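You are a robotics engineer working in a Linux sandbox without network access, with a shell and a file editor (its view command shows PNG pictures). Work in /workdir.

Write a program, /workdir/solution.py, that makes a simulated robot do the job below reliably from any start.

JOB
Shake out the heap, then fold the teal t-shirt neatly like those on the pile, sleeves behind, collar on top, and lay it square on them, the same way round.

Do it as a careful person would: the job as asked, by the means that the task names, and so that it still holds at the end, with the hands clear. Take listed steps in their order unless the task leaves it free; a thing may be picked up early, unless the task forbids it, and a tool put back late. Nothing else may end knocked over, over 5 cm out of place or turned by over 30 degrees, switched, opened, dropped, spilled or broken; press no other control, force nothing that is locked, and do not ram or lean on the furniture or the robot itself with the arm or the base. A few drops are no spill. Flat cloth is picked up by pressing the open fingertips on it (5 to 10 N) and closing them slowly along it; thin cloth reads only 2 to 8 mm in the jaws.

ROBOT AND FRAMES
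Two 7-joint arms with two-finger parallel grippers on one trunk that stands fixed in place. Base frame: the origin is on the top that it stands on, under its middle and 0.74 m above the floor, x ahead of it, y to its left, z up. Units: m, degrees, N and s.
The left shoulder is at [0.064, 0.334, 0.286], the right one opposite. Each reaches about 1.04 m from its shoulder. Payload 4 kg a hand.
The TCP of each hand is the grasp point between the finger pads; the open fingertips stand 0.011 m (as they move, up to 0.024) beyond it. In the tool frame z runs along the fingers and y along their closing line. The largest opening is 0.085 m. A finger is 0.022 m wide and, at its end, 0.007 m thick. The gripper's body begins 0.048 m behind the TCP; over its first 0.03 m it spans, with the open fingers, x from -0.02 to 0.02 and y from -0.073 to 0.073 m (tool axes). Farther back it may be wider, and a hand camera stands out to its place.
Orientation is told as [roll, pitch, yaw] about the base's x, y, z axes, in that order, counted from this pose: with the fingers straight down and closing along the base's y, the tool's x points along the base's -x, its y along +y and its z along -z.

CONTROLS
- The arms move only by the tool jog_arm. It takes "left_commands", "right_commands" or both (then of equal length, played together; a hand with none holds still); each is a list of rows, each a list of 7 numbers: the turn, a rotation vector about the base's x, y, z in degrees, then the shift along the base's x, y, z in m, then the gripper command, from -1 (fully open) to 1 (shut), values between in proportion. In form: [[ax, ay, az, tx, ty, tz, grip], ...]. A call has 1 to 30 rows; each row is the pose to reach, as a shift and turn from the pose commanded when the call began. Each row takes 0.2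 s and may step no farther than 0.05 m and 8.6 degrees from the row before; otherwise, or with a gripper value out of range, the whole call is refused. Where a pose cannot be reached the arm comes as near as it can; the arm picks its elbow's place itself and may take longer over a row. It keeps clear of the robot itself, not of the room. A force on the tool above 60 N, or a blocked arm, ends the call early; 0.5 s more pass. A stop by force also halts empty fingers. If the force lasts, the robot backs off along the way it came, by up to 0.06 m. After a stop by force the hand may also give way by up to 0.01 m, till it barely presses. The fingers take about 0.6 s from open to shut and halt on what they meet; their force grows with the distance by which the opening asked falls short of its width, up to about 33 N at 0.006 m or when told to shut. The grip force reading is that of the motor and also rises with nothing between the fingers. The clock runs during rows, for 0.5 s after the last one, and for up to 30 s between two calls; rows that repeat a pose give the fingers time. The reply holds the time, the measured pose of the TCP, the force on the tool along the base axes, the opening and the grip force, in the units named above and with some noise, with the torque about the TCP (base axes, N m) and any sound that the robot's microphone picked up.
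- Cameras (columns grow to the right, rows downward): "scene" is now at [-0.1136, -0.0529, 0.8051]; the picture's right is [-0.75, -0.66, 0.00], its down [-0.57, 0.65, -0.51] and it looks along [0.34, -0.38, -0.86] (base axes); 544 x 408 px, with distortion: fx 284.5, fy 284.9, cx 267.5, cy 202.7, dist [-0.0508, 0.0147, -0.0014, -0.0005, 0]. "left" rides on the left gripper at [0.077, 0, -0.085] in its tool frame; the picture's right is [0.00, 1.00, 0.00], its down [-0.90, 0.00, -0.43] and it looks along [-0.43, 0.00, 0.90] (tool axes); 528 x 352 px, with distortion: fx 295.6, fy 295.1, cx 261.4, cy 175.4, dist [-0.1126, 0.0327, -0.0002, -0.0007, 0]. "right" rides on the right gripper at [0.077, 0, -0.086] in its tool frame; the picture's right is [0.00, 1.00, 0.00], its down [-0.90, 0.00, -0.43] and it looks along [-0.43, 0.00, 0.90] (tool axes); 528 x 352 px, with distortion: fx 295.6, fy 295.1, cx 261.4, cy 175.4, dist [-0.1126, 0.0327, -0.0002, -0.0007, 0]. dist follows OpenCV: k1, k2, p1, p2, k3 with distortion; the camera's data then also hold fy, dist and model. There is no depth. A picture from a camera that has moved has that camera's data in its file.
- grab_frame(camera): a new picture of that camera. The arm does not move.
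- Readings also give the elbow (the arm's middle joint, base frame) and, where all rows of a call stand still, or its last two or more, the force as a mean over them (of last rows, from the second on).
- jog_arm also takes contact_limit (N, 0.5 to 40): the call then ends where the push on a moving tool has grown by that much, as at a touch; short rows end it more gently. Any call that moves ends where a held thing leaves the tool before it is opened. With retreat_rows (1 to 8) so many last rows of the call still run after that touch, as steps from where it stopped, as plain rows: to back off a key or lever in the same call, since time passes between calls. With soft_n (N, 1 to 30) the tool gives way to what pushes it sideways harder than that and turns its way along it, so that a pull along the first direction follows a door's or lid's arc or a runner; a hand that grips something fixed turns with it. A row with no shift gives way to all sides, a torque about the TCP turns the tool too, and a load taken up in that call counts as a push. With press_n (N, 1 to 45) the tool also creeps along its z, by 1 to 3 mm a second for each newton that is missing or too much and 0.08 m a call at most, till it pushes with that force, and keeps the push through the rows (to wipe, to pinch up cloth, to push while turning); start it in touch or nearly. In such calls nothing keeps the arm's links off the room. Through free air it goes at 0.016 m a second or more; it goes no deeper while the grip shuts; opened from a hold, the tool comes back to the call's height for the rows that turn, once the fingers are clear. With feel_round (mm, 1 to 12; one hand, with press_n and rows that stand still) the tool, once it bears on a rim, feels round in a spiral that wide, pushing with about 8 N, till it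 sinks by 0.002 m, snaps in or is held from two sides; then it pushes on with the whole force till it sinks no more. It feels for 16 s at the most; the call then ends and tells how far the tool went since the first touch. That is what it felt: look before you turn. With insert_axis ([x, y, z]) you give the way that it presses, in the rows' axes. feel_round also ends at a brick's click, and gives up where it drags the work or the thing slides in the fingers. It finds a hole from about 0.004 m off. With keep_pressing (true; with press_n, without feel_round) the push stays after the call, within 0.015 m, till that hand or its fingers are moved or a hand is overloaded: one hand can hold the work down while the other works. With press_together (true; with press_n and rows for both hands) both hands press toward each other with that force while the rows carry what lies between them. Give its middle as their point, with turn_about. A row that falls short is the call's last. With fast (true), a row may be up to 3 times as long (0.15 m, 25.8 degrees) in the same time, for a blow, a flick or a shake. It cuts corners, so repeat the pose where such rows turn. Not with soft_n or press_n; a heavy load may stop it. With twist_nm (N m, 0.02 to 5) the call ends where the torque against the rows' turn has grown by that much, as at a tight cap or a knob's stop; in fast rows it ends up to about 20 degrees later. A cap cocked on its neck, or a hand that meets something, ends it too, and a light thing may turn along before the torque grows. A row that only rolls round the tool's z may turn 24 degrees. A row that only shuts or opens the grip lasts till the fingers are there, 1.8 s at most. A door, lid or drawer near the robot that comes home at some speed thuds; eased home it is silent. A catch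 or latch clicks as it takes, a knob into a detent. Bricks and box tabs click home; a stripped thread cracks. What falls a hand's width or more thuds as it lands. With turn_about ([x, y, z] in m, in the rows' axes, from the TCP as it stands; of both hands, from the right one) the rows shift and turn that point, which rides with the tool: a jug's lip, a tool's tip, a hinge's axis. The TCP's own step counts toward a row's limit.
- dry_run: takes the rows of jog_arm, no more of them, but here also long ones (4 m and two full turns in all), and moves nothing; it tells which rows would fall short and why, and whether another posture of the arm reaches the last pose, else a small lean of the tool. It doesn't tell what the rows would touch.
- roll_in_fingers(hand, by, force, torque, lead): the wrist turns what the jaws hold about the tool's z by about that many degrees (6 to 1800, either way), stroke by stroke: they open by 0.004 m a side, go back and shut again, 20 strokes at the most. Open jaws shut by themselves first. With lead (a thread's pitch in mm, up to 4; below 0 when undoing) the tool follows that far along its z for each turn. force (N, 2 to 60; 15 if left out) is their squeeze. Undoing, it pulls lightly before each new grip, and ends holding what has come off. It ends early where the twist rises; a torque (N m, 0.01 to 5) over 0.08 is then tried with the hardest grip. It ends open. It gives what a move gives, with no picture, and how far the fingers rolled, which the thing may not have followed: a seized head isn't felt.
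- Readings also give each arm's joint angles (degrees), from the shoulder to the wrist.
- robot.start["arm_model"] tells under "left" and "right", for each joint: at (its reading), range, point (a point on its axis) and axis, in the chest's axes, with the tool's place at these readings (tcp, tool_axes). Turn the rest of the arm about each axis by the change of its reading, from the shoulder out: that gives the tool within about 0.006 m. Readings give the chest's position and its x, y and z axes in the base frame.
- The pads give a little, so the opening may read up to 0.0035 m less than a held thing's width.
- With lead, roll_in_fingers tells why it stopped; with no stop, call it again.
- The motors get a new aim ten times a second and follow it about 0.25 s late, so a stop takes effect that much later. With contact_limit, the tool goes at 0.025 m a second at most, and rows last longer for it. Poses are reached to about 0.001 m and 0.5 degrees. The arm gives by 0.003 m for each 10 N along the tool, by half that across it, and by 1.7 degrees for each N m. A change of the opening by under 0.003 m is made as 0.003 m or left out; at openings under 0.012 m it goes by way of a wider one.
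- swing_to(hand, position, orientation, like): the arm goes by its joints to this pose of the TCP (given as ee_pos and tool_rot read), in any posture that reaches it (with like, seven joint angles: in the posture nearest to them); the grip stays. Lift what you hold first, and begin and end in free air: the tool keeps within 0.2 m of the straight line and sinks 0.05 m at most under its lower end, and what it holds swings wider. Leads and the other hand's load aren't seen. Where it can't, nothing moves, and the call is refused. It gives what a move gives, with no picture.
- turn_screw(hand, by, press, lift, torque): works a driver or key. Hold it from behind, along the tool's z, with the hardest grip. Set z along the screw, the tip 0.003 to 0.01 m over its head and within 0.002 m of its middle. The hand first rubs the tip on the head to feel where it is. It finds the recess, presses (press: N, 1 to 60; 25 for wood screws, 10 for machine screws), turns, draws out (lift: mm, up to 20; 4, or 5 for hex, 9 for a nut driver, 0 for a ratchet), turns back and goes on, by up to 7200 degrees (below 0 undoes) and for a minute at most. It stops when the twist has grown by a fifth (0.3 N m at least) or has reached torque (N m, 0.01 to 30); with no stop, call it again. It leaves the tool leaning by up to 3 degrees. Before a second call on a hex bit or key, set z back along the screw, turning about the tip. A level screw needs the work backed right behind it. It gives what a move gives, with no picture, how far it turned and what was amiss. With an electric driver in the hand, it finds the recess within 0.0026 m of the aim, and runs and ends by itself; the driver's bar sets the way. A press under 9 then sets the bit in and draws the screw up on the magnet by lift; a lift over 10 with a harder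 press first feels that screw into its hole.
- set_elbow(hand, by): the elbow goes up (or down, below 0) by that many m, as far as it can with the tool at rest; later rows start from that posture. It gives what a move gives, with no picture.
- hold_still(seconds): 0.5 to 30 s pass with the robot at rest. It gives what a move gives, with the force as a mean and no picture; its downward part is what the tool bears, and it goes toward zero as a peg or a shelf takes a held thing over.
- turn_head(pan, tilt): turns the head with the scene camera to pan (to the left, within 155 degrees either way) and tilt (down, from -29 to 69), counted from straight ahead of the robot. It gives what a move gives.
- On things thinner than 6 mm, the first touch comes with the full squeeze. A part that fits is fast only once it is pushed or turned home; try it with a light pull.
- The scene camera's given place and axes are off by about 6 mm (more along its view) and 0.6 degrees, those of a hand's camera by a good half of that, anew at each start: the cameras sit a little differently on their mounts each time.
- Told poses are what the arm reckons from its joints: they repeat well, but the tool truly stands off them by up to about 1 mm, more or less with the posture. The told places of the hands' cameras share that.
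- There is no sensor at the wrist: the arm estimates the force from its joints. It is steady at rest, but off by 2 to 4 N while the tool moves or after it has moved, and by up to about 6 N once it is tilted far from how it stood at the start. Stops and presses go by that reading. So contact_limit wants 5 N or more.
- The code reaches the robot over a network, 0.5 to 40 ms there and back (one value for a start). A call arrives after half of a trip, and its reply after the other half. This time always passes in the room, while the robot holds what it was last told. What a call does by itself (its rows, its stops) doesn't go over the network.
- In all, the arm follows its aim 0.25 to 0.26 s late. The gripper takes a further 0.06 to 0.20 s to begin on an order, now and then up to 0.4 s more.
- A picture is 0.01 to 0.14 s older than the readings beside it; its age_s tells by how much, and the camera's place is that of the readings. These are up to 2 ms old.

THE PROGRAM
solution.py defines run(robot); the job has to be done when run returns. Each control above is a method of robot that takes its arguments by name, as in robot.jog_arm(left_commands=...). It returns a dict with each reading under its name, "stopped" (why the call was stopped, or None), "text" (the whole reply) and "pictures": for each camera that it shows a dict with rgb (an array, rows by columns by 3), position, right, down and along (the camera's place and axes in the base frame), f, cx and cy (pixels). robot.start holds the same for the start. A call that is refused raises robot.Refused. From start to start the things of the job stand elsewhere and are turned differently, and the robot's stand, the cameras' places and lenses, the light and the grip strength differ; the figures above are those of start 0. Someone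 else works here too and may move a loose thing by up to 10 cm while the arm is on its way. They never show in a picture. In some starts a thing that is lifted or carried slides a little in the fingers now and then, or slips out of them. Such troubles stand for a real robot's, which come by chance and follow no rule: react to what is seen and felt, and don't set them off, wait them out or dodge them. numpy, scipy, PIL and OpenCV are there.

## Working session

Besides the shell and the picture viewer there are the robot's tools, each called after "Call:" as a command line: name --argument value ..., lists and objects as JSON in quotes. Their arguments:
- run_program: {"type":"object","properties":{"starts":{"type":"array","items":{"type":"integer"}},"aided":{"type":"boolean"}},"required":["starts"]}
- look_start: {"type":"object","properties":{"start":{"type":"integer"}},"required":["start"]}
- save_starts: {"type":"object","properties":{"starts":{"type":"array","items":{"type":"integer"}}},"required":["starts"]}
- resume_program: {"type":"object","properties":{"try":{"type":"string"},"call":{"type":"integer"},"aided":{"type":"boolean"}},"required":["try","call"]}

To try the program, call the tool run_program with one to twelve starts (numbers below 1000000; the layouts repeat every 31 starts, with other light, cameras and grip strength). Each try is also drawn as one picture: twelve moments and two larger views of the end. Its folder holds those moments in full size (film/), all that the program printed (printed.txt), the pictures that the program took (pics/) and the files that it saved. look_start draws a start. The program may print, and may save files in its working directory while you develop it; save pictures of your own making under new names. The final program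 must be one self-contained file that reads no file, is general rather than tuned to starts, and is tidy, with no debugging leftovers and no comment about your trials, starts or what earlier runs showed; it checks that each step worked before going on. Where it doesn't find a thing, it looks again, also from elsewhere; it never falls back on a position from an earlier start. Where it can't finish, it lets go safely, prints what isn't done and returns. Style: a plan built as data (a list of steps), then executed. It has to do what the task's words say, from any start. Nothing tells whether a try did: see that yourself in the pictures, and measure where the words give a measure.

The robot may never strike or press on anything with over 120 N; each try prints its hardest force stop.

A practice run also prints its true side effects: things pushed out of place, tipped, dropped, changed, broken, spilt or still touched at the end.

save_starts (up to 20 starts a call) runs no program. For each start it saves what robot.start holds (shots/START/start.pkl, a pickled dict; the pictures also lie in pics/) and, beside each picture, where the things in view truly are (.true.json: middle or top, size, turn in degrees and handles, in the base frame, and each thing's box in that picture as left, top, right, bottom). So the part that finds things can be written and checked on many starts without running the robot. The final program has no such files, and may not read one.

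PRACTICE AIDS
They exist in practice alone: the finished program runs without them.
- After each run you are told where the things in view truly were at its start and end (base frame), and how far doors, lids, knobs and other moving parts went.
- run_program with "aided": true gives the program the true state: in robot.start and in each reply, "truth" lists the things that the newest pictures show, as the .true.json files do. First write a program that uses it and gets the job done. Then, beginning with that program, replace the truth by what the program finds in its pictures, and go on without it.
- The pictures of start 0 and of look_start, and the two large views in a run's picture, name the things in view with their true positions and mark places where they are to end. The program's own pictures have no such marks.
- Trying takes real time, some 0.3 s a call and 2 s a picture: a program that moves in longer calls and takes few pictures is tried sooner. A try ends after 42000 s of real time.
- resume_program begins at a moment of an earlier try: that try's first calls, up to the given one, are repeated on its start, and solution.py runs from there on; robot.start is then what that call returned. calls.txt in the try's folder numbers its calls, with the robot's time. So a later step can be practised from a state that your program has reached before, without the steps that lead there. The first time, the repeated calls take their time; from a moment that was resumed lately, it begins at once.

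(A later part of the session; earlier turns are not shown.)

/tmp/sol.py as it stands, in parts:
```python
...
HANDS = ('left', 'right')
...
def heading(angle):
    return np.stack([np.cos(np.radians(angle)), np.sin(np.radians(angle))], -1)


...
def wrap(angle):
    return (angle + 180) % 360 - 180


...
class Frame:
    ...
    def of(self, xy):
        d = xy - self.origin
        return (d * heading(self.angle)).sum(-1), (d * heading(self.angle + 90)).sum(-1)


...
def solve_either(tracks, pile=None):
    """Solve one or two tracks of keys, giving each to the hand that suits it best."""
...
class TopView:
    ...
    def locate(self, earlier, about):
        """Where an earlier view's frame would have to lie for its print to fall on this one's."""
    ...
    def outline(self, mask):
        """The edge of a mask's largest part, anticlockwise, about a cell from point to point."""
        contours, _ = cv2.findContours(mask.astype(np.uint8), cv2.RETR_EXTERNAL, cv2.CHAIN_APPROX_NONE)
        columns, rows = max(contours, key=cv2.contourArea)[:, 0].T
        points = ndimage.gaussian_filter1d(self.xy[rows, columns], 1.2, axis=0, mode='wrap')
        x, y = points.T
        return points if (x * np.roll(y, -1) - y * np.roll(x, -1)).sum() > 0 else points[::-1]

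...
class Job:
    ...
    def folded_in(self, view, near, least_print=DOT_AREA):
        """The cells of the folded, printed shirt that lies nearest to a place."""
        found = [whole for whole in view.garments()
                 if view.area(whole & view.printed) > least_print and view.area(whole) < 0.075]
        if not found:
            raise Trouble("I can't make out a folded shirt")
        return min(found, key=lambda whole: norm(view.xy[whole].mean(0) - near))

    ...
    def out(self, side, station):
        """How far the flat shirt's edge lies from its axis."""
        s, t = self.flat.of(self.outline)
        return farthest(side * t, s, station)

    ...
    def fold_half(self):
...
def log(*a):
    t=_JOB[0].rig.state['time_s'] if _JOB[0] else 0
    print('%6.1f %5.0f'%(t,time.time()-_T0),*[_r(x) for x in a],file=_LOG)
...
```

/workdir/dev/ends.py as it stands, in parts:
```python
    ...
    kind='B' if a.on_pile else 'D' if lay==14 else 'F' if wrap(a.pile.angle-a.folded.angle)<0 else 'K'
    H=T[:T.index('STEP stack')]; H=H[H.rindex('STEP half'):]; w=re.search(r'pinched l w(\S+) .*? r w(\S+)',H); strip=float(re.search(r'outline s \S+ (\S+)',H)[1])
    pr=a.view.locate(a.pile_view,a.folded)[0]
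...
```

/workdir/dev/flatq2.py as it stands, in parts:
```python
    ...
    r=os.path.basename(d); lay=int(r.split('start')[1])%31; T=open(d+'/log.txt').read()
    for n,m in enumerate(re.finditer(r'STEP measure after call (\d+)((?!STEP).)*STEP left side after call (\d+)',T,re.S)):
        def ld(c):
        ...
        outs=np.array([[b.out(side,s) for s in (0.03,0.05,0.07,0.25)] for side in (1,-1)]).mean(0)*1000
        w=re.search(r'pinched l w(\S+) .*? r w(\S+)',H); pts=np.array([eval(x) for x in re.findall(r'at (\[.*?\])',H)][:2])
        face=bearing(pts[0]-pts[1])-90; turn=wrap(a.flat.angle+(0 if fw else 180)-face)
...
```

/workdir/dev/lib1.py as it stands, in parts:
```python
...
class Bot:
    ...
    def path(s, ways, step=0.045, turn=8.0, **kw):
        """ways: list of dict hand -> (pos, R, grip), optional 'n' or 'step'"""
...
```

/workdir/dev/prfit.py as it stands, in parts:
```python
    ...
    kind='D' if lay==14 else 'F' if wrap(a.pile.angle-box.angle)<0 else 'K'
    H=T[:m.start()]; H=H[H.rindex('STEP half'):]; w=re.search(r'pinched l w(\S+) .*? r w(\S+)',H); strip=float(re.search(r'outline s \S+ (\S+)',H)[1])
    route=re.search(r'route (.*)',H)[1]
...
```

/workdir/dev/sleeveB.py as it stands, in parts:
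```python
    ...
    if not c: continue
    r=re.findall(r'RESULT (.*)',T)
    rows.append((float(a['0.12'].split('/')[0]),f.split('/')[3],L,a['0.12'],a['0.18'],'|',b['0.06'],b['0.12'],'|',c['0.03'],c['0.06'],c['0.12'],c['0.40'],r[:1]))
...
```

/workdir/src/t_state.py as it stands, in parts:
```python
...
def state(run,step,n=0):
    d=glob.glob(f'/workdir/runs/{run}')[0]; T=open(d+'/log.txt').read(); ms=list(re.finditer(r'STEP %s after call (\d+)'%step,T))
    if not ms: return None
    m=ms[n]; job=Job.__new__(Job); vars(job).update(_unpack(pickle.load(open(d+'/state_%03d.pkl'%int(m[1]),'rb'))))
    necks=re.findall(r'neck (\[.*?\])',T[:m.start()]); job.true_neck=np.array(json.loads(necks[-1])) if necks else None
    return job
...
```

View /workdir/pics/w.png

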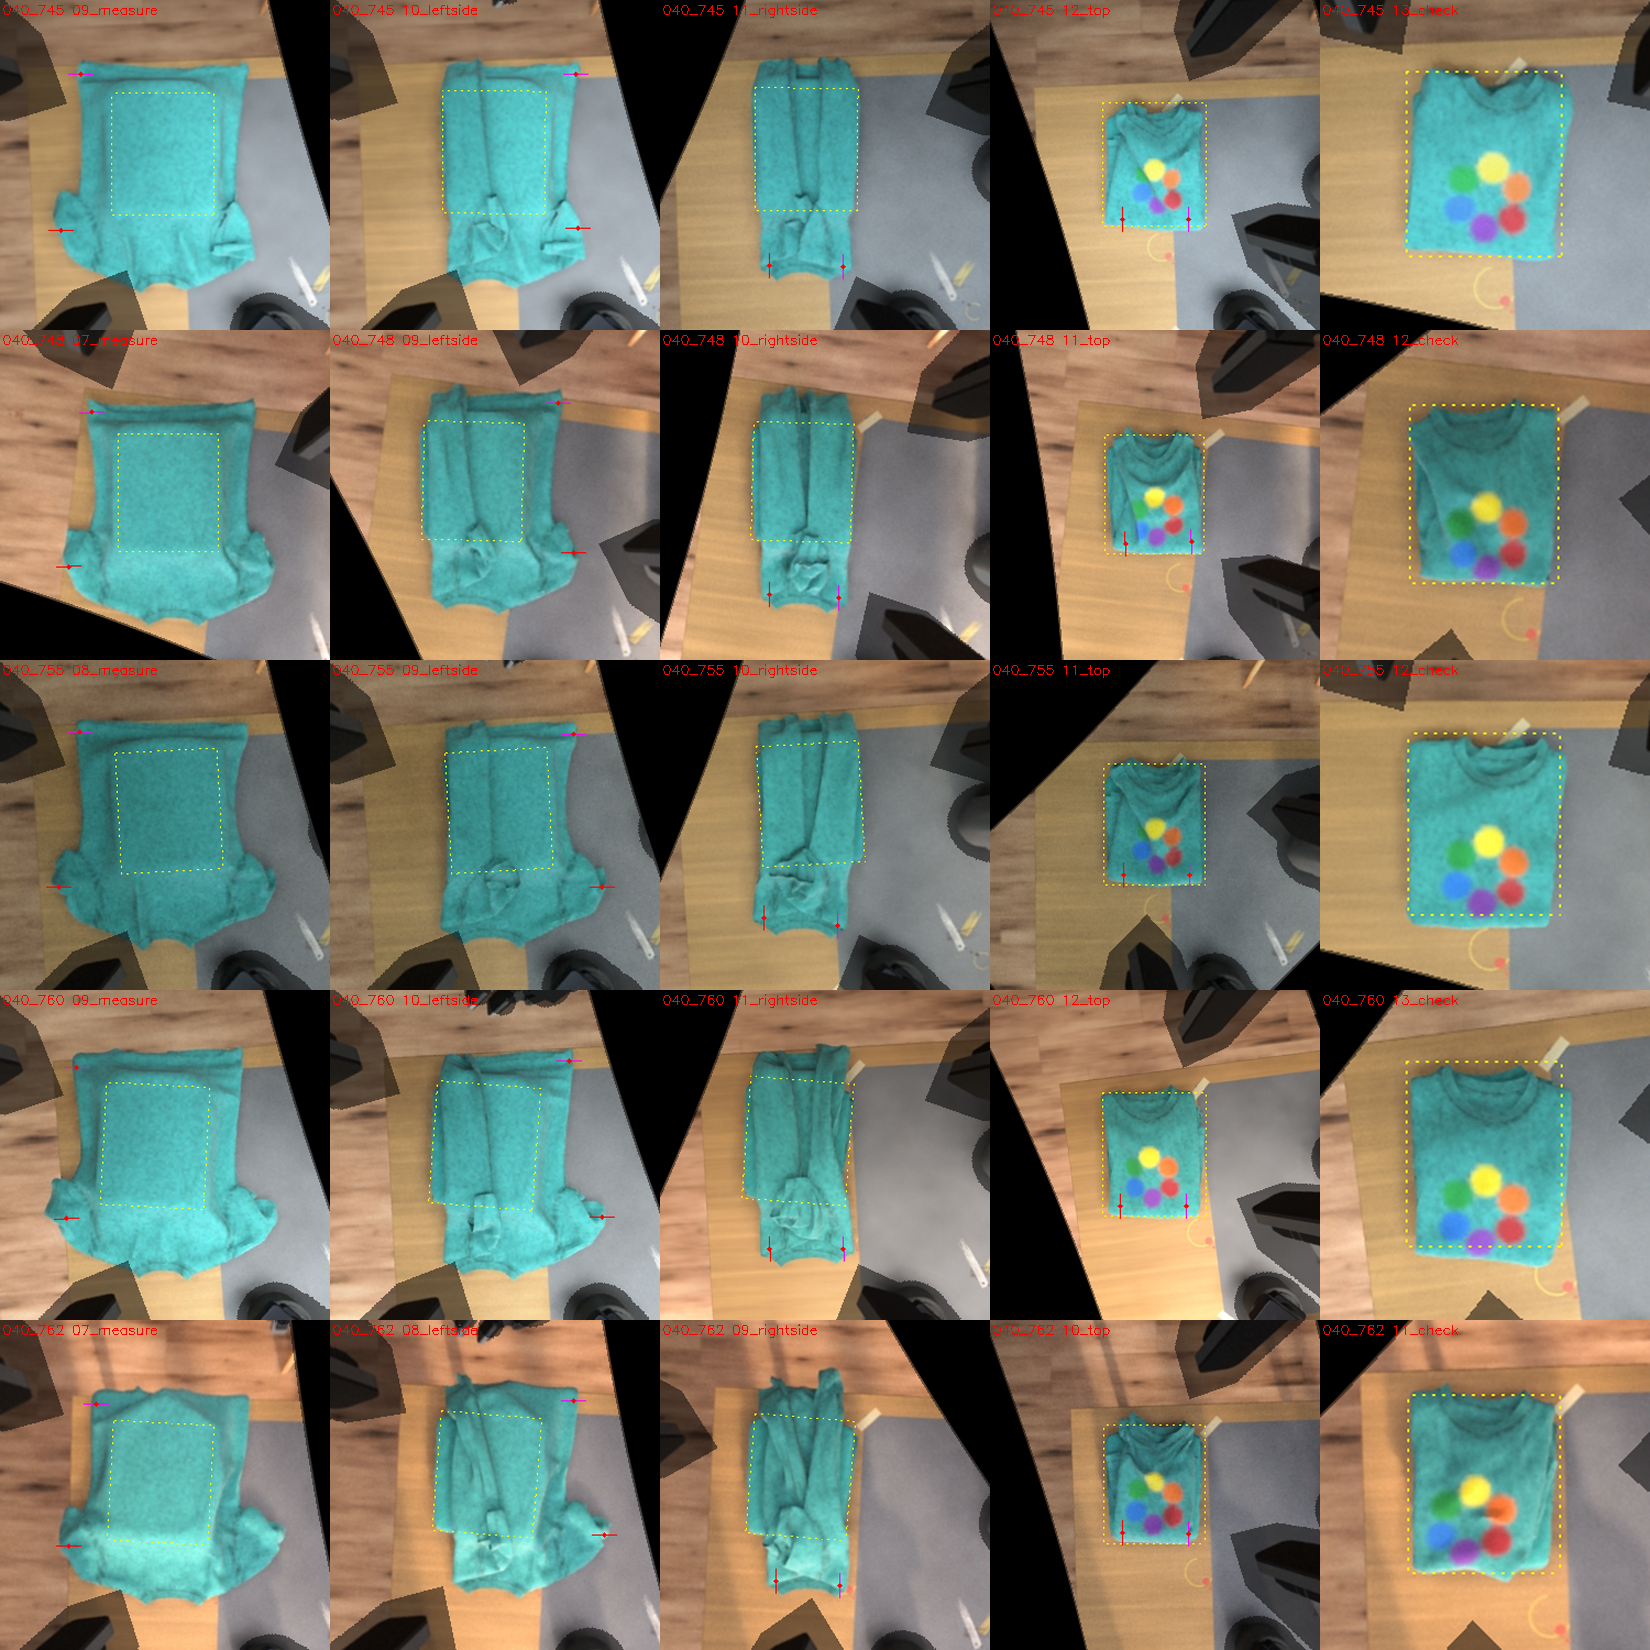

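View /workdir/pics/v.png

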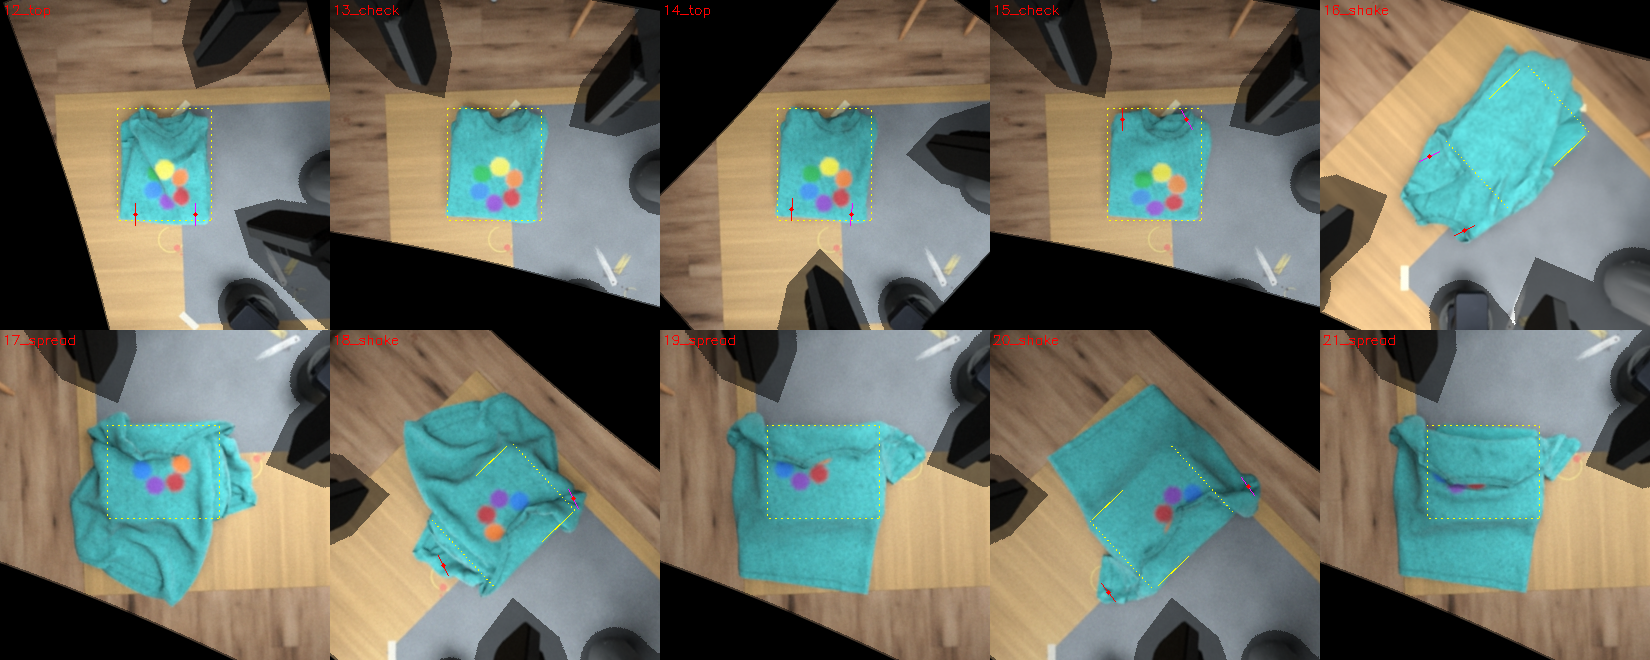

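```bash
cd /workdir/src; PYTHONPATH=.:../dev:$PYTHONPATH python3 ../dev/ends.py '03[5678]_*' | grep '^B'; cat > /tmp/x.py <<'E'
import glob,cv2,numpy as np,os
cols=[]
for d in sorted(glob.glob('/workdir/runs/03[678]_*')):
    if int(d.split('start')[1])%31 not in (1,2,3,4,6,11,16,18,21,26): continue
    col=[]
    for st,k in (('rightside',125),('top',80),('check',80)):
        f=sorted(glob.glob(d+'/v*%s.png'%st))
        if not f: col.append(np.zeros((200,200,3),np.uint8)); continue
        im=cv2.imread(f[0]); c=len(im)//2; im=cv2.resize(im[c-k:c+k,c-k:c+k],(200,200),interpolation=cv2.INTER_CUBIC); cv2.putText(im,d[-3:],(2,14),0,0.45,(0,0,255),1); col.append(im)
    cols.append(np.vstack(col))
cv2.imwrite('/workdir/pics/v.png',np.hstack(cols[-9:]))
E
python3 /tmp/x.py
```

```text
B 035_591 L 2 pile 217 185 strip 398 w 2.9 3.3 len 231 pr 142 | s -116 123 pr 128 sh 106  -86 fold  86  -86 aside  -4 turn -1
B 035_592 L 3 pile 220 186 strip 407 w 2.4 4.4 len 234 pr 121 | s -122 100 pr 114 sh  88  -92 fold  82  -82 aside   6 turn -3
B 035_595 L 6 pile 220 186 strip 397 w 3.9 3.6 len 236 pr 130 | s -112 111 pr 116 sh  90 -100 fold  89  -88 aside   2 turn -1
B 035_600 L11 pile 222 188 strip 407 w 2.8 2.4 len 239 pr 138 | s -126 109 pr 131 sh  86 -120 fold  82  -94 aside -17 turn -9
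B 035_607 L18 pile 220 184 strip 400 w 3.2 2.4 len 234 pr 129 | s -120 113 pr 124 sh  86 -100 fold  78  -82 aside -10 turn -7
B 035_615 L26 pile 219 185 strip 400 w 4.0 4.8 len 233 pr 137 | s -120 114 pr 130 sh  98  -88 fold  86  -82 aside  10 turn  2
B 036_646 L26 pile 219 186 strip 406 w 3.2 3.5 len 233 pr 125 | s -115 119 pr 119 sh  89  -96 fold  80  -90 aside  -2 turn  0
B 037_652 L 1 pile 222 188 strip 400 w 3.5 2.7 len 236 pr 144 | s -118 116 pr 130 sh 106  -90 fold  78  -86 aside  20 turn  6
B 037_654 L 3 pile 219 184 strip 398 w 3.1 4.0 len 233 pr 135 | s -106 118 pr 128 sh  86 -102 fold  78  -88 aside  -8 turn -4
B 037_667 L16 pile 219 185 strip 405 w 2.7 2.7 len 233 pr 120 | s -122 102 pr 104 sh  98  -86 fold  87  -80 aside   2 turn  1
B 037_669 L18 pile 217 183 strip 400 w 3.7 3.7 len 231 pr 135 | s -112 119 pr 132 sh  86  -86 fold  85  -78 aside  -4 turn -6
B 037_677 L26 pile 220 187 strip 407 w 3.2 4.8 len 236 pr 144 | s -118 117 pr 144 sh  98  -90 fold  88  -82 aside   8 turn -3
B 038_684 L 2 pile 220 187 strip 407 w 4.1 3.3 len 234 pr 135 | s -102 115 pr 124 sh  88 -110 fold  84  -87 aside -10 turn -6
B 038_686 L 4 pile 218 182 strip 401 w 3.2 3.2 len 235 pr 133 | s -116 110 pr 128 sh  86  -84 fold  78  -88 aside   0 turn  3
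B 038_693 L11 pile 220 185 strip 413 w 3.6 2.7 len 234 pr 141 | s -118 110 pr 128 sh  94  -86 fold  96  -80 aside  20 turn  6
B~ 15 [ 220.  185.  401.    3.    3.  234.  135. -118.  114.  128.   89.  -90.   84.  -86.    0.   -1.] 
B~ sd [ 2.  2.  4.  0.  1.  2.  7.  6.  6.  9.  7. 10.  5.  4. 10.  4.]
```

View /workdir/pics/v.png

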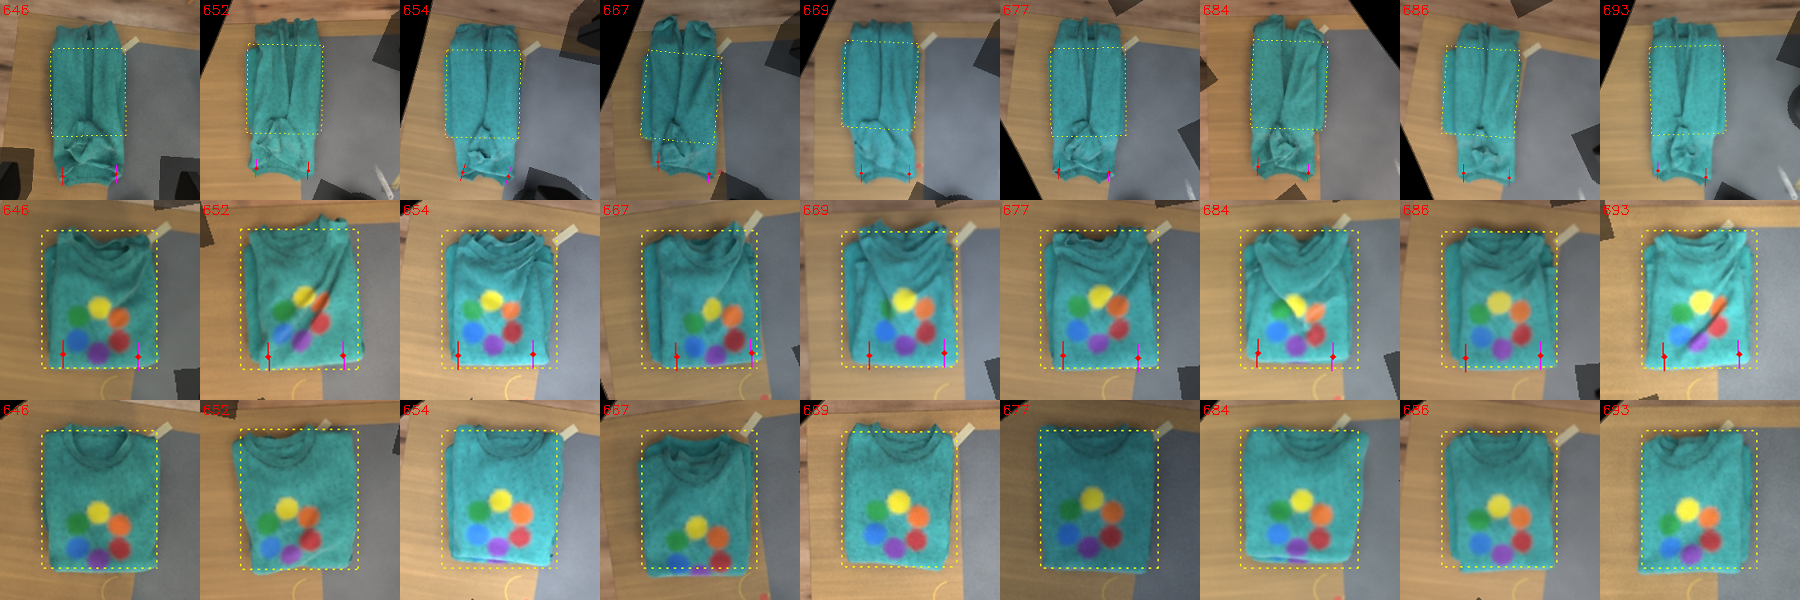

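```bash
cd /workdir/src; sed -n '/^class Key/,$p' b_arm.py; cat > ../dev/bskew.py <<'E'
from t_state import *
for d in sorted(sum([glob.glob('/workdir/runs/'+g) for g in sys.argv[1:]],[])):
    r=os.path.basename(d); lay=int(r.split('start')[1])%31
    if lay not in (1,2,3,4,6,11,16,18,21,26): continue
    try:
        T=open(d+'/log.txt').read(); res=eval(re.search(r'RESULT (.*)',T)[1])
        j=state(r,'half'); a=state(r,'stack')
    except Exception as e: continue
    H=T[:T.index('STEP stack')]; H=H[H.rindex('STEP half'):]
    m=re.search(r'route (\S+) (\w) at (\[.*?\]) yaw (\S+) lean (\S+) (\w) at (\[.*?\]) yaw (\S+) lean (\S+)',H)
    g={m[2]:(np.array(eval(m[3])),float(m[4]),m[5]),m[6]:(np.array(eval(m[7])),float(m[8]),m[9])}
    w=re.search(r'pinched l w(\S+) .*? r w(\S+)',H)
    P=j.pile; pr=a.view.locate(a.pile_view,P)[0]; f0=state(r,'left side').flat
    print(r[:3],r[-3:],'L%2d'%lay,' '.join('%s s%4.0f t%4.0f yaw%4.0f %5s'%(h,*(1000*np.array(P.of(g[h][0]))),wrap(g[h][1]-P.angle),g[h][2]) for h in 'lr'),'w %.1f %.1f'%(1000*float(w[1]),1000*float(w[2])),'flat t%3.0f a%3.0f'%(1000*P.of(f0.origin)[1],wrap(f0.angle-P.angle)),'| top t%3.0f a%3.0f box t%3.0f a%3.0f'%(1000*P.of(pr.origin)[1],wrap(pr.angle-P.angle),1000*P.of(a.folded.origin)[1],wrap(a.folded.angle-P.angle)),'| end t%3.0f a%3.0f'%(1000*res[2],res[3]))
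E
PYTHONPATH=.:../dev:$PYTHONPATH python3 ../dev/bskew.py '03[1-8]_*' '040_*'
```

```text
class Key:
    """A waypoint of one hand; `freedom` and `slack` tell how its lean and yaw may vary."""
    point: np.ndarray
    yaw: float
    gap: float = 0.0
    lean: np.ndarray = field(default_factory=lambda: np.zeros(2))
    freedom: str = 'free'
    slack: float = 0.0
    step: float = 0.045
    slide: np.ndarray = field(default_factory=lambda: np.zeros(2))     # while the fingers shut
    stiff: float = 0.0      # how far beyond the fingertips the held cloth follows their lean
    sense: float = 1.0      # -1 once that cloth is turned over, which mirrors a pinch that is askew


def tool_axes(pose):
    """The tool's axes, as the columns of a matrix."""
    c, s = np.moveaxis(heading(pose[..., 3]), -1, 0)
    o = np.zeros_like(c)
    upright = np.stack([c, s, o, s, -c, o, o, o, o - 1], -1).reshape(c.shape + (3, 3))
    tilt = np.radians(np.stack([-pose[..., 5], pose[..., 4], o], -1)).reshape(-1, 3)
    return Rotation.from_rotvec(tilt).as_matrix().reshape(upright.shape) @ upright


def tcp_shift(axes):
    """How far the TCP moves as the hand leans over."""
    return -FINGERTIPS * (axes[..., 2] + UP)


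def tcp_of(pose):
    return pose[..., :3] + tcp_shift(tool_axes(pose))


def ramp(value, easy, limit):
    """A cost that starts at `easy`, is 1 at `limit` and rises steeply beyond it."""
    v = np.maximum((value - easy) / (limit - easy), 0)
    return np.minimum(v, 1) ** 2 + 3 * TOO_HARD * np.maximum(v - 1, 0)


def gap_between(balls, radii, others, other_radii):
    """The least distance between two sets of balls."""
    square = ((balls ** 2).sum(-1)[..., None] + (others ** 2).sum(-1)[..., None, :]
              - 2 * balls @ np.swapaxes(others, -1, -2))
    return (np.sqrt(np.maximum(square, 0)) - radii[:, None] - other_radii).min((-1, -2))


class Arm:
    """One arm, elbow up, at an array of poses."""

    def __init__(self, hand, pose):
        axes, shoulder = tool_axes(pose), SHOULDER[hand]
        tcp = pose[..., :3] + tcp_shift(axes)
        wrist = tcp - HAND_LENGTH * axes[..., 2]
        self.span = norm(wrist - shoulder)
        self.radius = norm((wrist - shoulder)[..., :2])
        out = unit(wrist - shoulder)
        d = np.clip(self.span, 0.12, UPPER_ARM + FOREARM - 1e-3)[..., None]
        foot = (UPPER_ARM ** 2 - FOREARM ** 2 + d * d) / (2 * d)
        rise = np.sqrt(np.maximum(UPPER_ARM ** 2 - foot ** 2, 0))
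        self.elbow = shoulder + foot * out + rise * unit(UP - out * out[..., 2:])
        along = (unit(wrist - self.elbow) * axes[..., 2]).sum(-1)
        self.bend = np.degrees(np.arccos(np.clip(along, -1, 1)))
        side = np.cross(UP, out)
        self.twist = np.degrees(np.arctan2((side * axes[..., 0]).sum(-1),
                                           -(side * axes[..., 1]).sum(-1)))
        self.hand, self.shoulder, self.wrist, self.fingers = hand, shoulder, wrist, axes[..., 2]
        self.lean = norm(pose[..., 4:6])
        wrist, elbow = wrist[..., None, :], self.elbow[..., None, :]
        self.balls = np.concatenate([
            tcp[..., None, :] + HAND_BALLS[:, :3] @ np.swapaxes(axes, -1, -2),
            wrist + ALONG_FOREARM * (elbow - wrist),
            elbow + ALONG_UPPER_ARM * (shoulder - elbow)], -2)

    def joints(self):
        """The joint angles, from the shoulder to the wrist, but for a lean to the side."""
        mirror, way = np.sign(self.shoulder[1]), bearing(self.wrist - self.shoulder)
        links = np.array([self.elbow - self.shoulder, self.wrist - self.elbow, self.fingers])
        tilts = np.degrees(np.arctan2(links[:, :2] @ heading(way), links[:, 2]))
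        shoulder, elbow, wrist = wrap(np.diff(tilts, prepend=0))
        return [-mirror * way, shoulder, 0, elbow, 0, wrist, -mirror * self.twist]

    def strain(self, pile=None):
        """The cost of nearing a joint's end, the robot's body, the table or the pile."""
        body = gap_between(self.balls[..., :-4, :], ARM_RADII[:-4],
                           BODY_BALLS[:, :3], BODY_BALLS[:, 3])
        own = norm(self.balls[..., :7, :] - self.shoulder) - ARM_RADII[:7] - 0.07
        low, radii = self.balls[..., 2:6, :], ARM_RADII[2:6]
        ground = low[..., 2] - radii
        if pile is not None:
            ground = np.minimum(ground, np.maximum(ground - pile.top,
                                                   pile.outside(low[..., :2]) - radii))
        return (ramp(self.span, 0.30, 0.262) + ramp(self.span, 0.66, 0.715)
                + ramp(self.bend, 100, 113) + ramp(self.radius, 0.25, 0.15)
                + ramp(np.abs(self.twist) + 0.4 * np.minimum(self.lean, 35), 122, 165)
                + ramp(body, 0.04, 0.012) + ramp(own.min(-1), 0.08, 0.03)
                + ramp(ground.min(-1), 0.025, 0.006)
                + TOO_HARD * sum(norm(self.balls - balls).max(-1) < 0.05 for balls in BALKED[self.hand]))

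    def crowding(self, balls):
        """The cost of nearing the other arm."""
        return ramp(gap_between(self.balls, WARY_RADII, balls, WARY_RADII), 0.055, 0.018)


class Choices:
    """The poses that one hand may take at each of its keys."""

    def __init__(self, hand, keys, turn, skew, pile):
        count = len(LEANS['free'])
        self.poses = np.zeros((len(keys), count, 6))
        extras = np.zeros((len(keys), count))
        moves = unit(np.diff([key.point[:2] for key in keys[:1] + keys], axis=0))
        for poses, extra, key, move in zip(self.poses, extras, keys, moves):
            leans = np.resize(LEANS[key.freedom], (count, 2))
            yaw = key.yaw + skew * key.slack
            poses[:, :4] = *key.point, yaw + turn
            poses[:, 4:] = Frame(key.lean, yaw).at(*leans.T)
            poses[:, :2] += key.stiff * np.sin(np.radians(poses[:, 4:] - key.lean))
            extra[:] = ((norm(leans) / (20 if key.freedom == 'pinch' else 50)) ** 2
                        + (skew * key.slack / 50) ** 2)
            if key.gap and key.freedom == 'free':       # fingers that point ahead would hook the cloth
                extra += 2 * ramp(-poses[:, 4:] @ move, 5, 28)
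        self.arm = Arm(hand, self.poses)
        self.cost = self.arm.strain(pile) + extras + ramp(norm(self.poses[..., 4:]), 55, 72)
        before, after = self.poses[:-1, :, None], self.poses[1:, None, :]
        free = np.array([key.freedom != 'pinch' for key in keys[1:]])[:, None, None]
        room = 15 + 170 * free * norm(after[..., :3] - before[..., :3])
        wanted = np.diff([key.lean for key in keys], axis=0)[:, None, None]
        jump = np.abs(self.arm.twist[1:, None, :] - self.arm.twist[:-1, :, None]) > 110
        sway = (norm(after[..., 4:] - before[..., 4:] - wanted) / room) ** 2
        self.change = sway + sway ** 2 / 2 + 5 * TOO_HARD * jump

    def best(self, other=None):
        """The cheapest chain of poses: its cost, the poses and the arm's balls."""
        cost = self.cost if other is None else self.cost + self.arm.crowding(other[:, None])
        total, back = cost[0], []
        for change, here in zip(self.change, cost[1:]):
            back.append((total[:, None] + change).argmin(0))
            total = (total[:, None] + change).min(0) + here
        chain = [total.argmin()]
        for step in reversed(back):
            chain.insert(0, step[chain[0]])
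        index = np.arange(len(chain)), chain
        return total.min(), self.poses[index], self.arm.balls[index]


@dataclass
class Route:
    """Keys of one or both hands, played together, and the poses chosen for them."""
    keys: dict
    poses: dict
    cost: float


def solve(keys, pile=None, turns=(0, 180)):
    """Choose each hand's camera side and leans so that the arms stay at ease and apart."""
    def cheapest_first(picks):
        return sorted(picks, key=lambda pick: sum(chain[0] for _, chain in pick))

    options = []
    for hand in keys:
        skews = (-1, -0.5, 0, 0.5, 1) if any(key.slack for key in keys[hand]) else (0,)
        sides = [[Choices(hand, keys[hand], turn, skew, pile) for skew in skews] for turn in turns]
        options.append([[(choice, choice.best()) for choice in side] for side in sides])
    best = Route(keys, {}, np.inf)
    for pick in cheapest_first(pick for sides in itertools.product(*options)
                               for pick in cheapest_first(itertools.product(*sides))[:7]):
        choices, alone = zip(*pick)
        least = sum(chain[0] for chain in alone)
        for first in range(len(pick)):      # the hand that gives way first
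            if least + 3 * first >= best.cost:
                break
            chains = list(alone)
            if len(pick) == 2:
                for i in (first, 1 - first, first, 1 - first):
                    chains[i] = choices[i].best(chains[1 - i][2])
            cost = sum(chain[0] for chain in chains)
            if len(pick) == 2 and cost < best.cost:     # they mustn't meet between two keys either
                one, other = (Arm(hand, (chain[1][1:] + chain[1][:-1]) / 2) for hand, chain in zip(keys, chains))
                cost += np.maximum(one.crowding(other.balls) - TOO_HARD / 2, 0).sum()
            if cost < best.cost:
                best = Route(keys, {hand: chain[1] for hand, chain in zip(keys, chains)}, cost)
    return best


def solve_either(tracks, pile=None):
    """Solve one or two tracks of keys, giving each to the hand that suits it best."""
    route = min((solve(dict(zip(hands, tracks)), pile)
                 for hands in itertools.permutations(HANDS, len(tracks))), key=lambda r: r.cost)
    if route.cost > 0.8 * TOO_HARD:         # then the fingers may close somewhat askew
        route = solve({hand: [replace(key, slack=30 * key.sense) for key in track]
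                       for hand, track in route.keys.items()}, pile)
    return route
031 437 L 3 l s-211 t  41 yaw  78 30/35 r s-204 t -76 yaw  78  6/11 w 3.1 4.7 flat t-20 a  3 | top t  8 a  5 box t  2 a  2 | end t 22 a  4
031 450 L16 l s-203 t -41 yaw -93 24/35 r s-191 t  88 yaw  87  6/11 w 3.6 3.6 flat t  7 a -1 | top t  0 a  1 box t -1 a  0 | end t  0 a  1
031 452 L18 l s-216 t  64 yaw  89 24/35 r s-212 t -55 yaw  89 12/12 w 3.3 3.7 flat t  5 a -1 | top t -6 a -4 box t -1 a -2 | end t  8 a -6
031 455 L21 l s-202 t  61 yaw  90 24/35 r s-207 t -61 yaw  90  6/11 w 4.1 4.3 flat t -4 a  1 | top t  0 a -1 box t  1 a -0 | end t  6 a  1
031 460 L26 l s-192 t  79 yaw  89 18/35 r s-197 t -55 yaw  89   6/6 w 2.6 4.5 flat t  8 a -1 | top t -6 a  1 box t -5 a  0 | end t  8 a  1
031 468 L 3 l s-203 t  47 yaw  77 30/35 r s-201 t -87 yaw  77 12/12 w 3.6 3.9 flat t-21 a  2 | top t  8 a  7 box t  1 a  4 | end t 14 a  2
031 481 L16 l s-190 t -17 yaw -97 18/35 r s-169 t 104 yaw  83  6/11 w 2.7 2.0 flat t 40 a -6 | top t-12 a -1 box t -8 a -0 | end t-10 a -3
032 497 L 1 l s-184 t  90 yaw  86 18/35 r s-197 t -44 yaw  86 12/12 w 2.8 4.4 flat t 16 a -2 | top t-16 a  2 box t-13 a  1 | end t -4 a  0
032 502 L 6 l s-204 t  59 yaw  91 18/35 r s-196 t -57 yaw  91 18/18 w 3.5 4.1 flat t -7 a  2 | top t 14 a 13 box t  1 a  6 | end t -6 a -6
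032 517 L21 l s-189 t  91 yaw  84 24/35 r s-208 t -21 yaw  84 12/12 w 2.0 3.1 flat t 18 a -3 | top t -4 a -3 box t -1 a -2 | end t 14 a  5
032 522 L26 l s-175 t 121 yaw  79 18/22 r s-198 t -10 yaw  79 12/12 w 2.9 4.3 flat t 48 a -8 | top t  6 a  3 box t  2 a  2 | end t -2 a -2
034 559 L 1 l s-206 t  59 yaw  92 18/35 r s-216 t -75 yaw  92 12/12 w 4.3 4.1 flat t-10 a  1 | top t  2 a  3 box t -1 a  2 | end t  6 a -1
034 562 L 4 l s-215 t  59 yaw  91 18/22 r s-212 t -73 yaw  91  6/22 w 3.5 4.0 flat t -8 a  1 | top t  6 a  3 box t  2 a  2 | end t  2 a -6
034 579 L21 l s-203 t  97 yaw  85 18/22 r s-215 t -35 yaw  85  6/12 w 3.2 3.8 flat t 18 a -3 | top t -6 a -2 box t -3 a -1 | end t 12 a  7
035 591 L 2 l s-193 t  59 yaw  90 24/35 r s-218 t -51 yaw  90 12/12 w 2.9 3.3 flat t -9 a  2 | top t-38 a  3 box t-28 a  2 | end t -4 a -1
035 592 L 3 l s-206 t  69 yaw  72 30/35 r s-214 t -51 yaw  87  0/11 w 2.4 4.4 flat t  5 a -2 | top t -6 a  1 box t -6 a  0 | end t  6 a -3
035 595 L 6 l s-196 t  74 yaw  91 12/22 r s-200 t -61 yaw  91 18/22 w 3.9 3.6 flat t -3 a  2 | top t  8 a  5 box t  2 a  2 | end t  2 a -1
035 600 L11 l s-211 t  57 yaw  90 24/35 r s-212 t -69 yaw  90  0/11 w 2.8 2.4 flat t-10 a  1 | top t-10 a -7 box t -3 a -4 | end t-17 a -9
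035 607 L18 l s-194 t  61 yaw  90 24/35 r s-197 t -61 yaw  90 12/12 w 3.2 2.4 flat t -0 a  0 | top t -6 a -5 box t -1 a -2 | end t-10 a -7
035 615 L26 l s-196 t  84 yaw  87 18/22 r s-199 t -48 yaw  87  6/12 w 4.0 4.8 flat t 18 a -3 | top t -2 a  0 box t -2 a  0 | end t 10 a  2
036 646 L26 l s-211 t  67 yaw  90 18/35 r s-205 t -68 yaw  90   6/6 w 3.2 3.5 flat t  4 a -1 | top t -4 a -2 box t -3 a -1 | end t -2 a  0
037 652 L 1 l s-203 t -63 yaw -90 24/35 r s-199 t  67 yaw  90  6/11 w 3.5 2.7 flat t -8 a  1 | top t -6 a  2 box t -9 a  1 | end t 20 a  6
037 654 L 3 l s-196 t  47 yaw  75 30/35 r s-204 t -68 yaw  75  0/11 w 3.1 4.0 flat t-16 a  1 | top t 10 a  1 box t  6 a  0 | end t -8 a -4
037 667 L16 l s-166 t  42 yaw  94 18/22 r s-184 t -88 yaw  94 12/12 w 2.7 2.7 flat t-33 a  5 | top t-18 a  5 box t-19 a  2 | end t  2 a  1
037 669 L18 l s-222 t  36 yaw  94 24/35 r s-218 t -84 yaw  94 12/12 w 3.7 3.7 flat t-19 a  3 | top t -8 a  3 box t -9 a  2 | end t -4 a -6
037 677 L26 l s-194 t  75 yaw  88 24/35 r s-201 t -49 yaw  88  6/11 w 3.2 4.8 flat t  4 a -1 | top t -4 a -2 box t -4 a -1 | end t  8 a -3
038 684 L 2 l s-207 t  72 yaw  90 18/35 r s-219 t -54 yaw  90 12/12 w 4.1 3.3 flat t -5 a  2 | top t -4 a -6 box t  1 a -3 | end t-10 a -6
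038 686 L 4 l s-205 t  29 yaw  93 30/35 r s-210 t -86 yaw  93  0/11 w 3.2 3.2 flat t-34 a  4 | top t -0 a  3 box t -4 a  2 | end t  0 a  3
038 693 L11 l s-219 t -38 yaw -94 18/35 r s-199 t  81 yaw  86  6/11 w 3.6 2.7 flat t 13 a -2 | top t  6 a  5 box t  1 a  2 | end t 20 a  6
040 745 L 1 l s-213 t  67 yaw  90 18/35 r s-213 t -68 yaw  90 12/12 w 3.1 2.3 flat t -2 a  0 | top t -2 a  0 box t -2 a  0 | end t-20 a-11
040 748 L 4 l s-206 t  54 yaw  92 18/35 r s-209 t -72 yaw  92  6/12 w 4.0 3.6 flat t-10 a  1 | top t -0 a  4 box t -4 a  2 | end t -6 a  0
040 755 L11 l s-201 t  96 yaw  85 18/35 r s-224 t -37 yaw  85   6/6 w 3.2 3.5 flat t 23 a -3 | top t -4 a  0 box t -4 a  0 | end t-12 a -8
040 760 L16 l s-200 t  36 yaw  95 12/22 r s-190 t -97 yaw  95 12/22 w 2.9 2.4 flat t-28 a  4 | top t  6 a  1 box t  3 a  0 | end t -8 a -5
040 762 L18 l s-193 t  29 yaw  95 24/35 r s-190 t -87 yaw  95 12/12 w 3.5 3.2 flat t-29 a  5 | top t -5 a -1 box t -3 a -0 | end t  3 a -8
```

```bash
cd /workdir/src; cat > ../dev/bskew2.py <<'E'
from t_state import *
X=[]
for d in sorted(sum([glob.glob('/workdir/runs/'+g) for g in sys.argv[1:]],[])):
    r=os.path.basename(d); lay=int(r.split('start')[1])%31
    if lay not in (1,2,3,4,6,11,16,18,21,26): continue
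    try:
        T=open(d+'/log.txt').read(); res=eval(re.search(r'RESULT (.*)',T)[1])
        j=state(r,'half'); a=state(r,'stack')
    except Exception as e: continue
    H=T[:T.index('STEP stack')]; H=H[H.rindex('STEP half'):]
    w=re.search(r'pinched l w(\S+) .*? r w(\S+)',H); out=[]
    j.run_tracks=lambda tr,firm=True:out.append(solve_either(tr,j.pile)); j.deeper=0.0
    f0=state(r,'left side').flat; j.fold_half(); R=out[0]; P=j.pile
    sg=np.sign(P.of(R.poses['left'][1,:2])[1]-P.of(R.poses['right'][1,:2])[1])
    ls={h:R.poses[h][:,4:]@heading(P.angle) for h in HANDS}
    ds=f0.of(R.poses['left'][1,:2])[0]-f0.of(R.poses['right'][1,:2])[0]
    o=a.view.outline(a.folded_in(a.view,P.origin)); s,t=P.of(o); tip=s[t*sg>0].max()-s[t*sg<0].max()
    fs=lambda k:np.median(s[(s<-0.08)&(np.abs(t-k*0.055)<0.015)])
    row=[-sg*res[3],ls['left'][3]-ls['right'][3],ls['left'][8]-ls['right'][8],1000*(float(w[1])-float(w[2])),1000*ds,sg*wrap(f0.angle-P.angle),1000*tip,1000*(fs(sg)-fs(-sg)),-sg*wrap(a.folded.angle-P.angle),-sg*res[2]*1000]; X.append(row)
    print(r[-3:],lay,int(sg),np.round(row,1),flush=True)
np.save('/tmp/X.npy',X); print(np.mean(X,0).round(1),np.std(X,0).round(1),np.corrcoef(np.array(X).T)[0].round(2))
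E
PYTHONPATH=.:../dev:$PYTHONPATH python3 ../dev/bskew2.py '03[1-8]_*' '040_*'
```

```text
437 3 1 [ -4.   11.9 -11.9  -1.6  -1.1   2.9  -5.8  -1.8  -2.5 -22. ]
450 16 -1 [  1.  -15.6 -33.    0.   -9.1   1.1  -2.5  -2.    0.5   0. ]
452 18 1 [ 6.  -0.  -0.  -0.4 -4.6 -0.7  8.5  2.   2.  -8. ]
455 21 1 [-1.  -0.  -0.  -0.2  5.6  0.6  0.9 -2.2  0.5 -6. ]
460 26 1 [-1.   0.   0.  -1.9  2.2 -1.2 -8.7  0.  -0.5 -8. ]
468 3 1 [ -2.    9.1  -9.1  -0.3   2.6   1.9 -15.   -2.   -3.5 -14. ]
481 16 -1 [ -3.  -15.6 -29.8   0.7  -9.3   6.1  11.5   6.   -0.5 -10. ]
497 1 1 [-0.  -0.  -0.  -1.6  7.9 -2.3 -2.  -2.  -1.   4. ]
502 6 1 [ 6.   0.   0.  -0.6 -3.7  2.1  0.1 -8.2 -6.   6. ]
517 21 1 [ -5.    0.    0.   -1.1  13.7  -2.6  -0.5 -12.    1.5 -14. ]
522 26 1 [  2.   -0.   -0.   -1.4   4.4  -8.3  -1.  -13.3  -1.5   2. ]
559 1 1 [ 1.  -0.  -0.   0.2 14.3  1.4 -7.7 -2.  -1.5 -6. ]
562 4 1 [ 6.   0.   0.  -0.5 -0.8  1.1  3.9  0.  -1.5 -2. ]
579 21 1 [ -7.    0.    0.   -0.6   6.3  -2.6   2.   -2.    1.  -12. ]
591 2 1 [ 1.   0.   0.  -0.4 29.4  2.4 -2.8  4.7 -1.5  4. ]
592 3 1 [ 3.   9.1 -9.1 -2.   4.8 -1.9 -2.8 -1.8 -0.5 -6. ]
595 6 1 [  1.    0.  -15.6   0.3   8.1   1.6  -9.3  -4.2  -2.5  -2. ]
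600 11 1 [ 9.   7.8 -7.8  0.4  3.6  1.4  2.   8.7  3.5 17. ]
607 18 1 [ 7.  -0.  -0.   0.8  3.7  0.   4.5  2.   2.5 10. ]
615 26 1 [ -2.   -0.   -0.   -0.8  -2.8  -2.6   6.6  -1.9  -0.  -10. ]
646 26 1 [-0.  -0.  -0.  -0.3 -7.2 -0.6 10.5 -0.4  1.   2. ]
652 1 -1 [  6.  -18.8 -29.8   0.8  -6.2  -1.2  16.    6.    1.   20. ]
654 3 1 [  4.   11.9 -11.9  -0.9  10.1   1.2   2.6  -1.8  -0.5   8. ]
667 16 1 [ -1.   -0.   -0.    0.   30.2   5.3 -18.   -4.6  -2.5  -2. ]
669 18 1 [ 6.   0.   0.   0.   1.8  2.7 -0.5  4.4 -1.5  4. ]
677 26 1 [ 3.  -7.8 -7.8 -1.6  5.1 -0.6 -5.8 -4.2  1.  -8. ]
684 2 1 [  6.  -17.5 -17.5   0.8  15.5   1.9  -3.5   2.    3.   10. ]
686 4 1 [-3.  -0.  -0.   0.  11.8  3.9  4.  -0.4 -1.5 -0. ]
693 11 -1 [  6.  -18.8 -33.    0.9 -15.1   1.8   6.9   6.7   2.5  20. ]
745 1 1 [11.  -7.8 -7.8  0.8  0.7  0.3  5.   9.8 -0.  20. ]
748 4 1 [-0.  -7.8 -7.8  0.4  6.5  1.5  5.5  5.  -2.   6. ]
755 11 1 [ 8.   0.   0.  -0.3 15.1 -3.3  0.5  4.2 -0.  12. ]
760 16 1 [  5.    0.  -15.6   0.5  -0.    4.2  -8.8   2.   -0.5   8. ]
762 18 1 [ 8.   0.   0.   0.3  7.1  4.6 14.5  4.5  0.5 -3. ]
[ 2.3 -1.8 -7.3 -0.3  4.4  0.6  0.3  0.  -0.3  0.6] [ 4.3  7.8 10.3  0.8  9.6  2.8  7.6  5.1  1.9 10.3] [ 1.   -0.17 -0.1   0.4  -0.15  0.04  0.28  0.5   0.26  0.74]
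```

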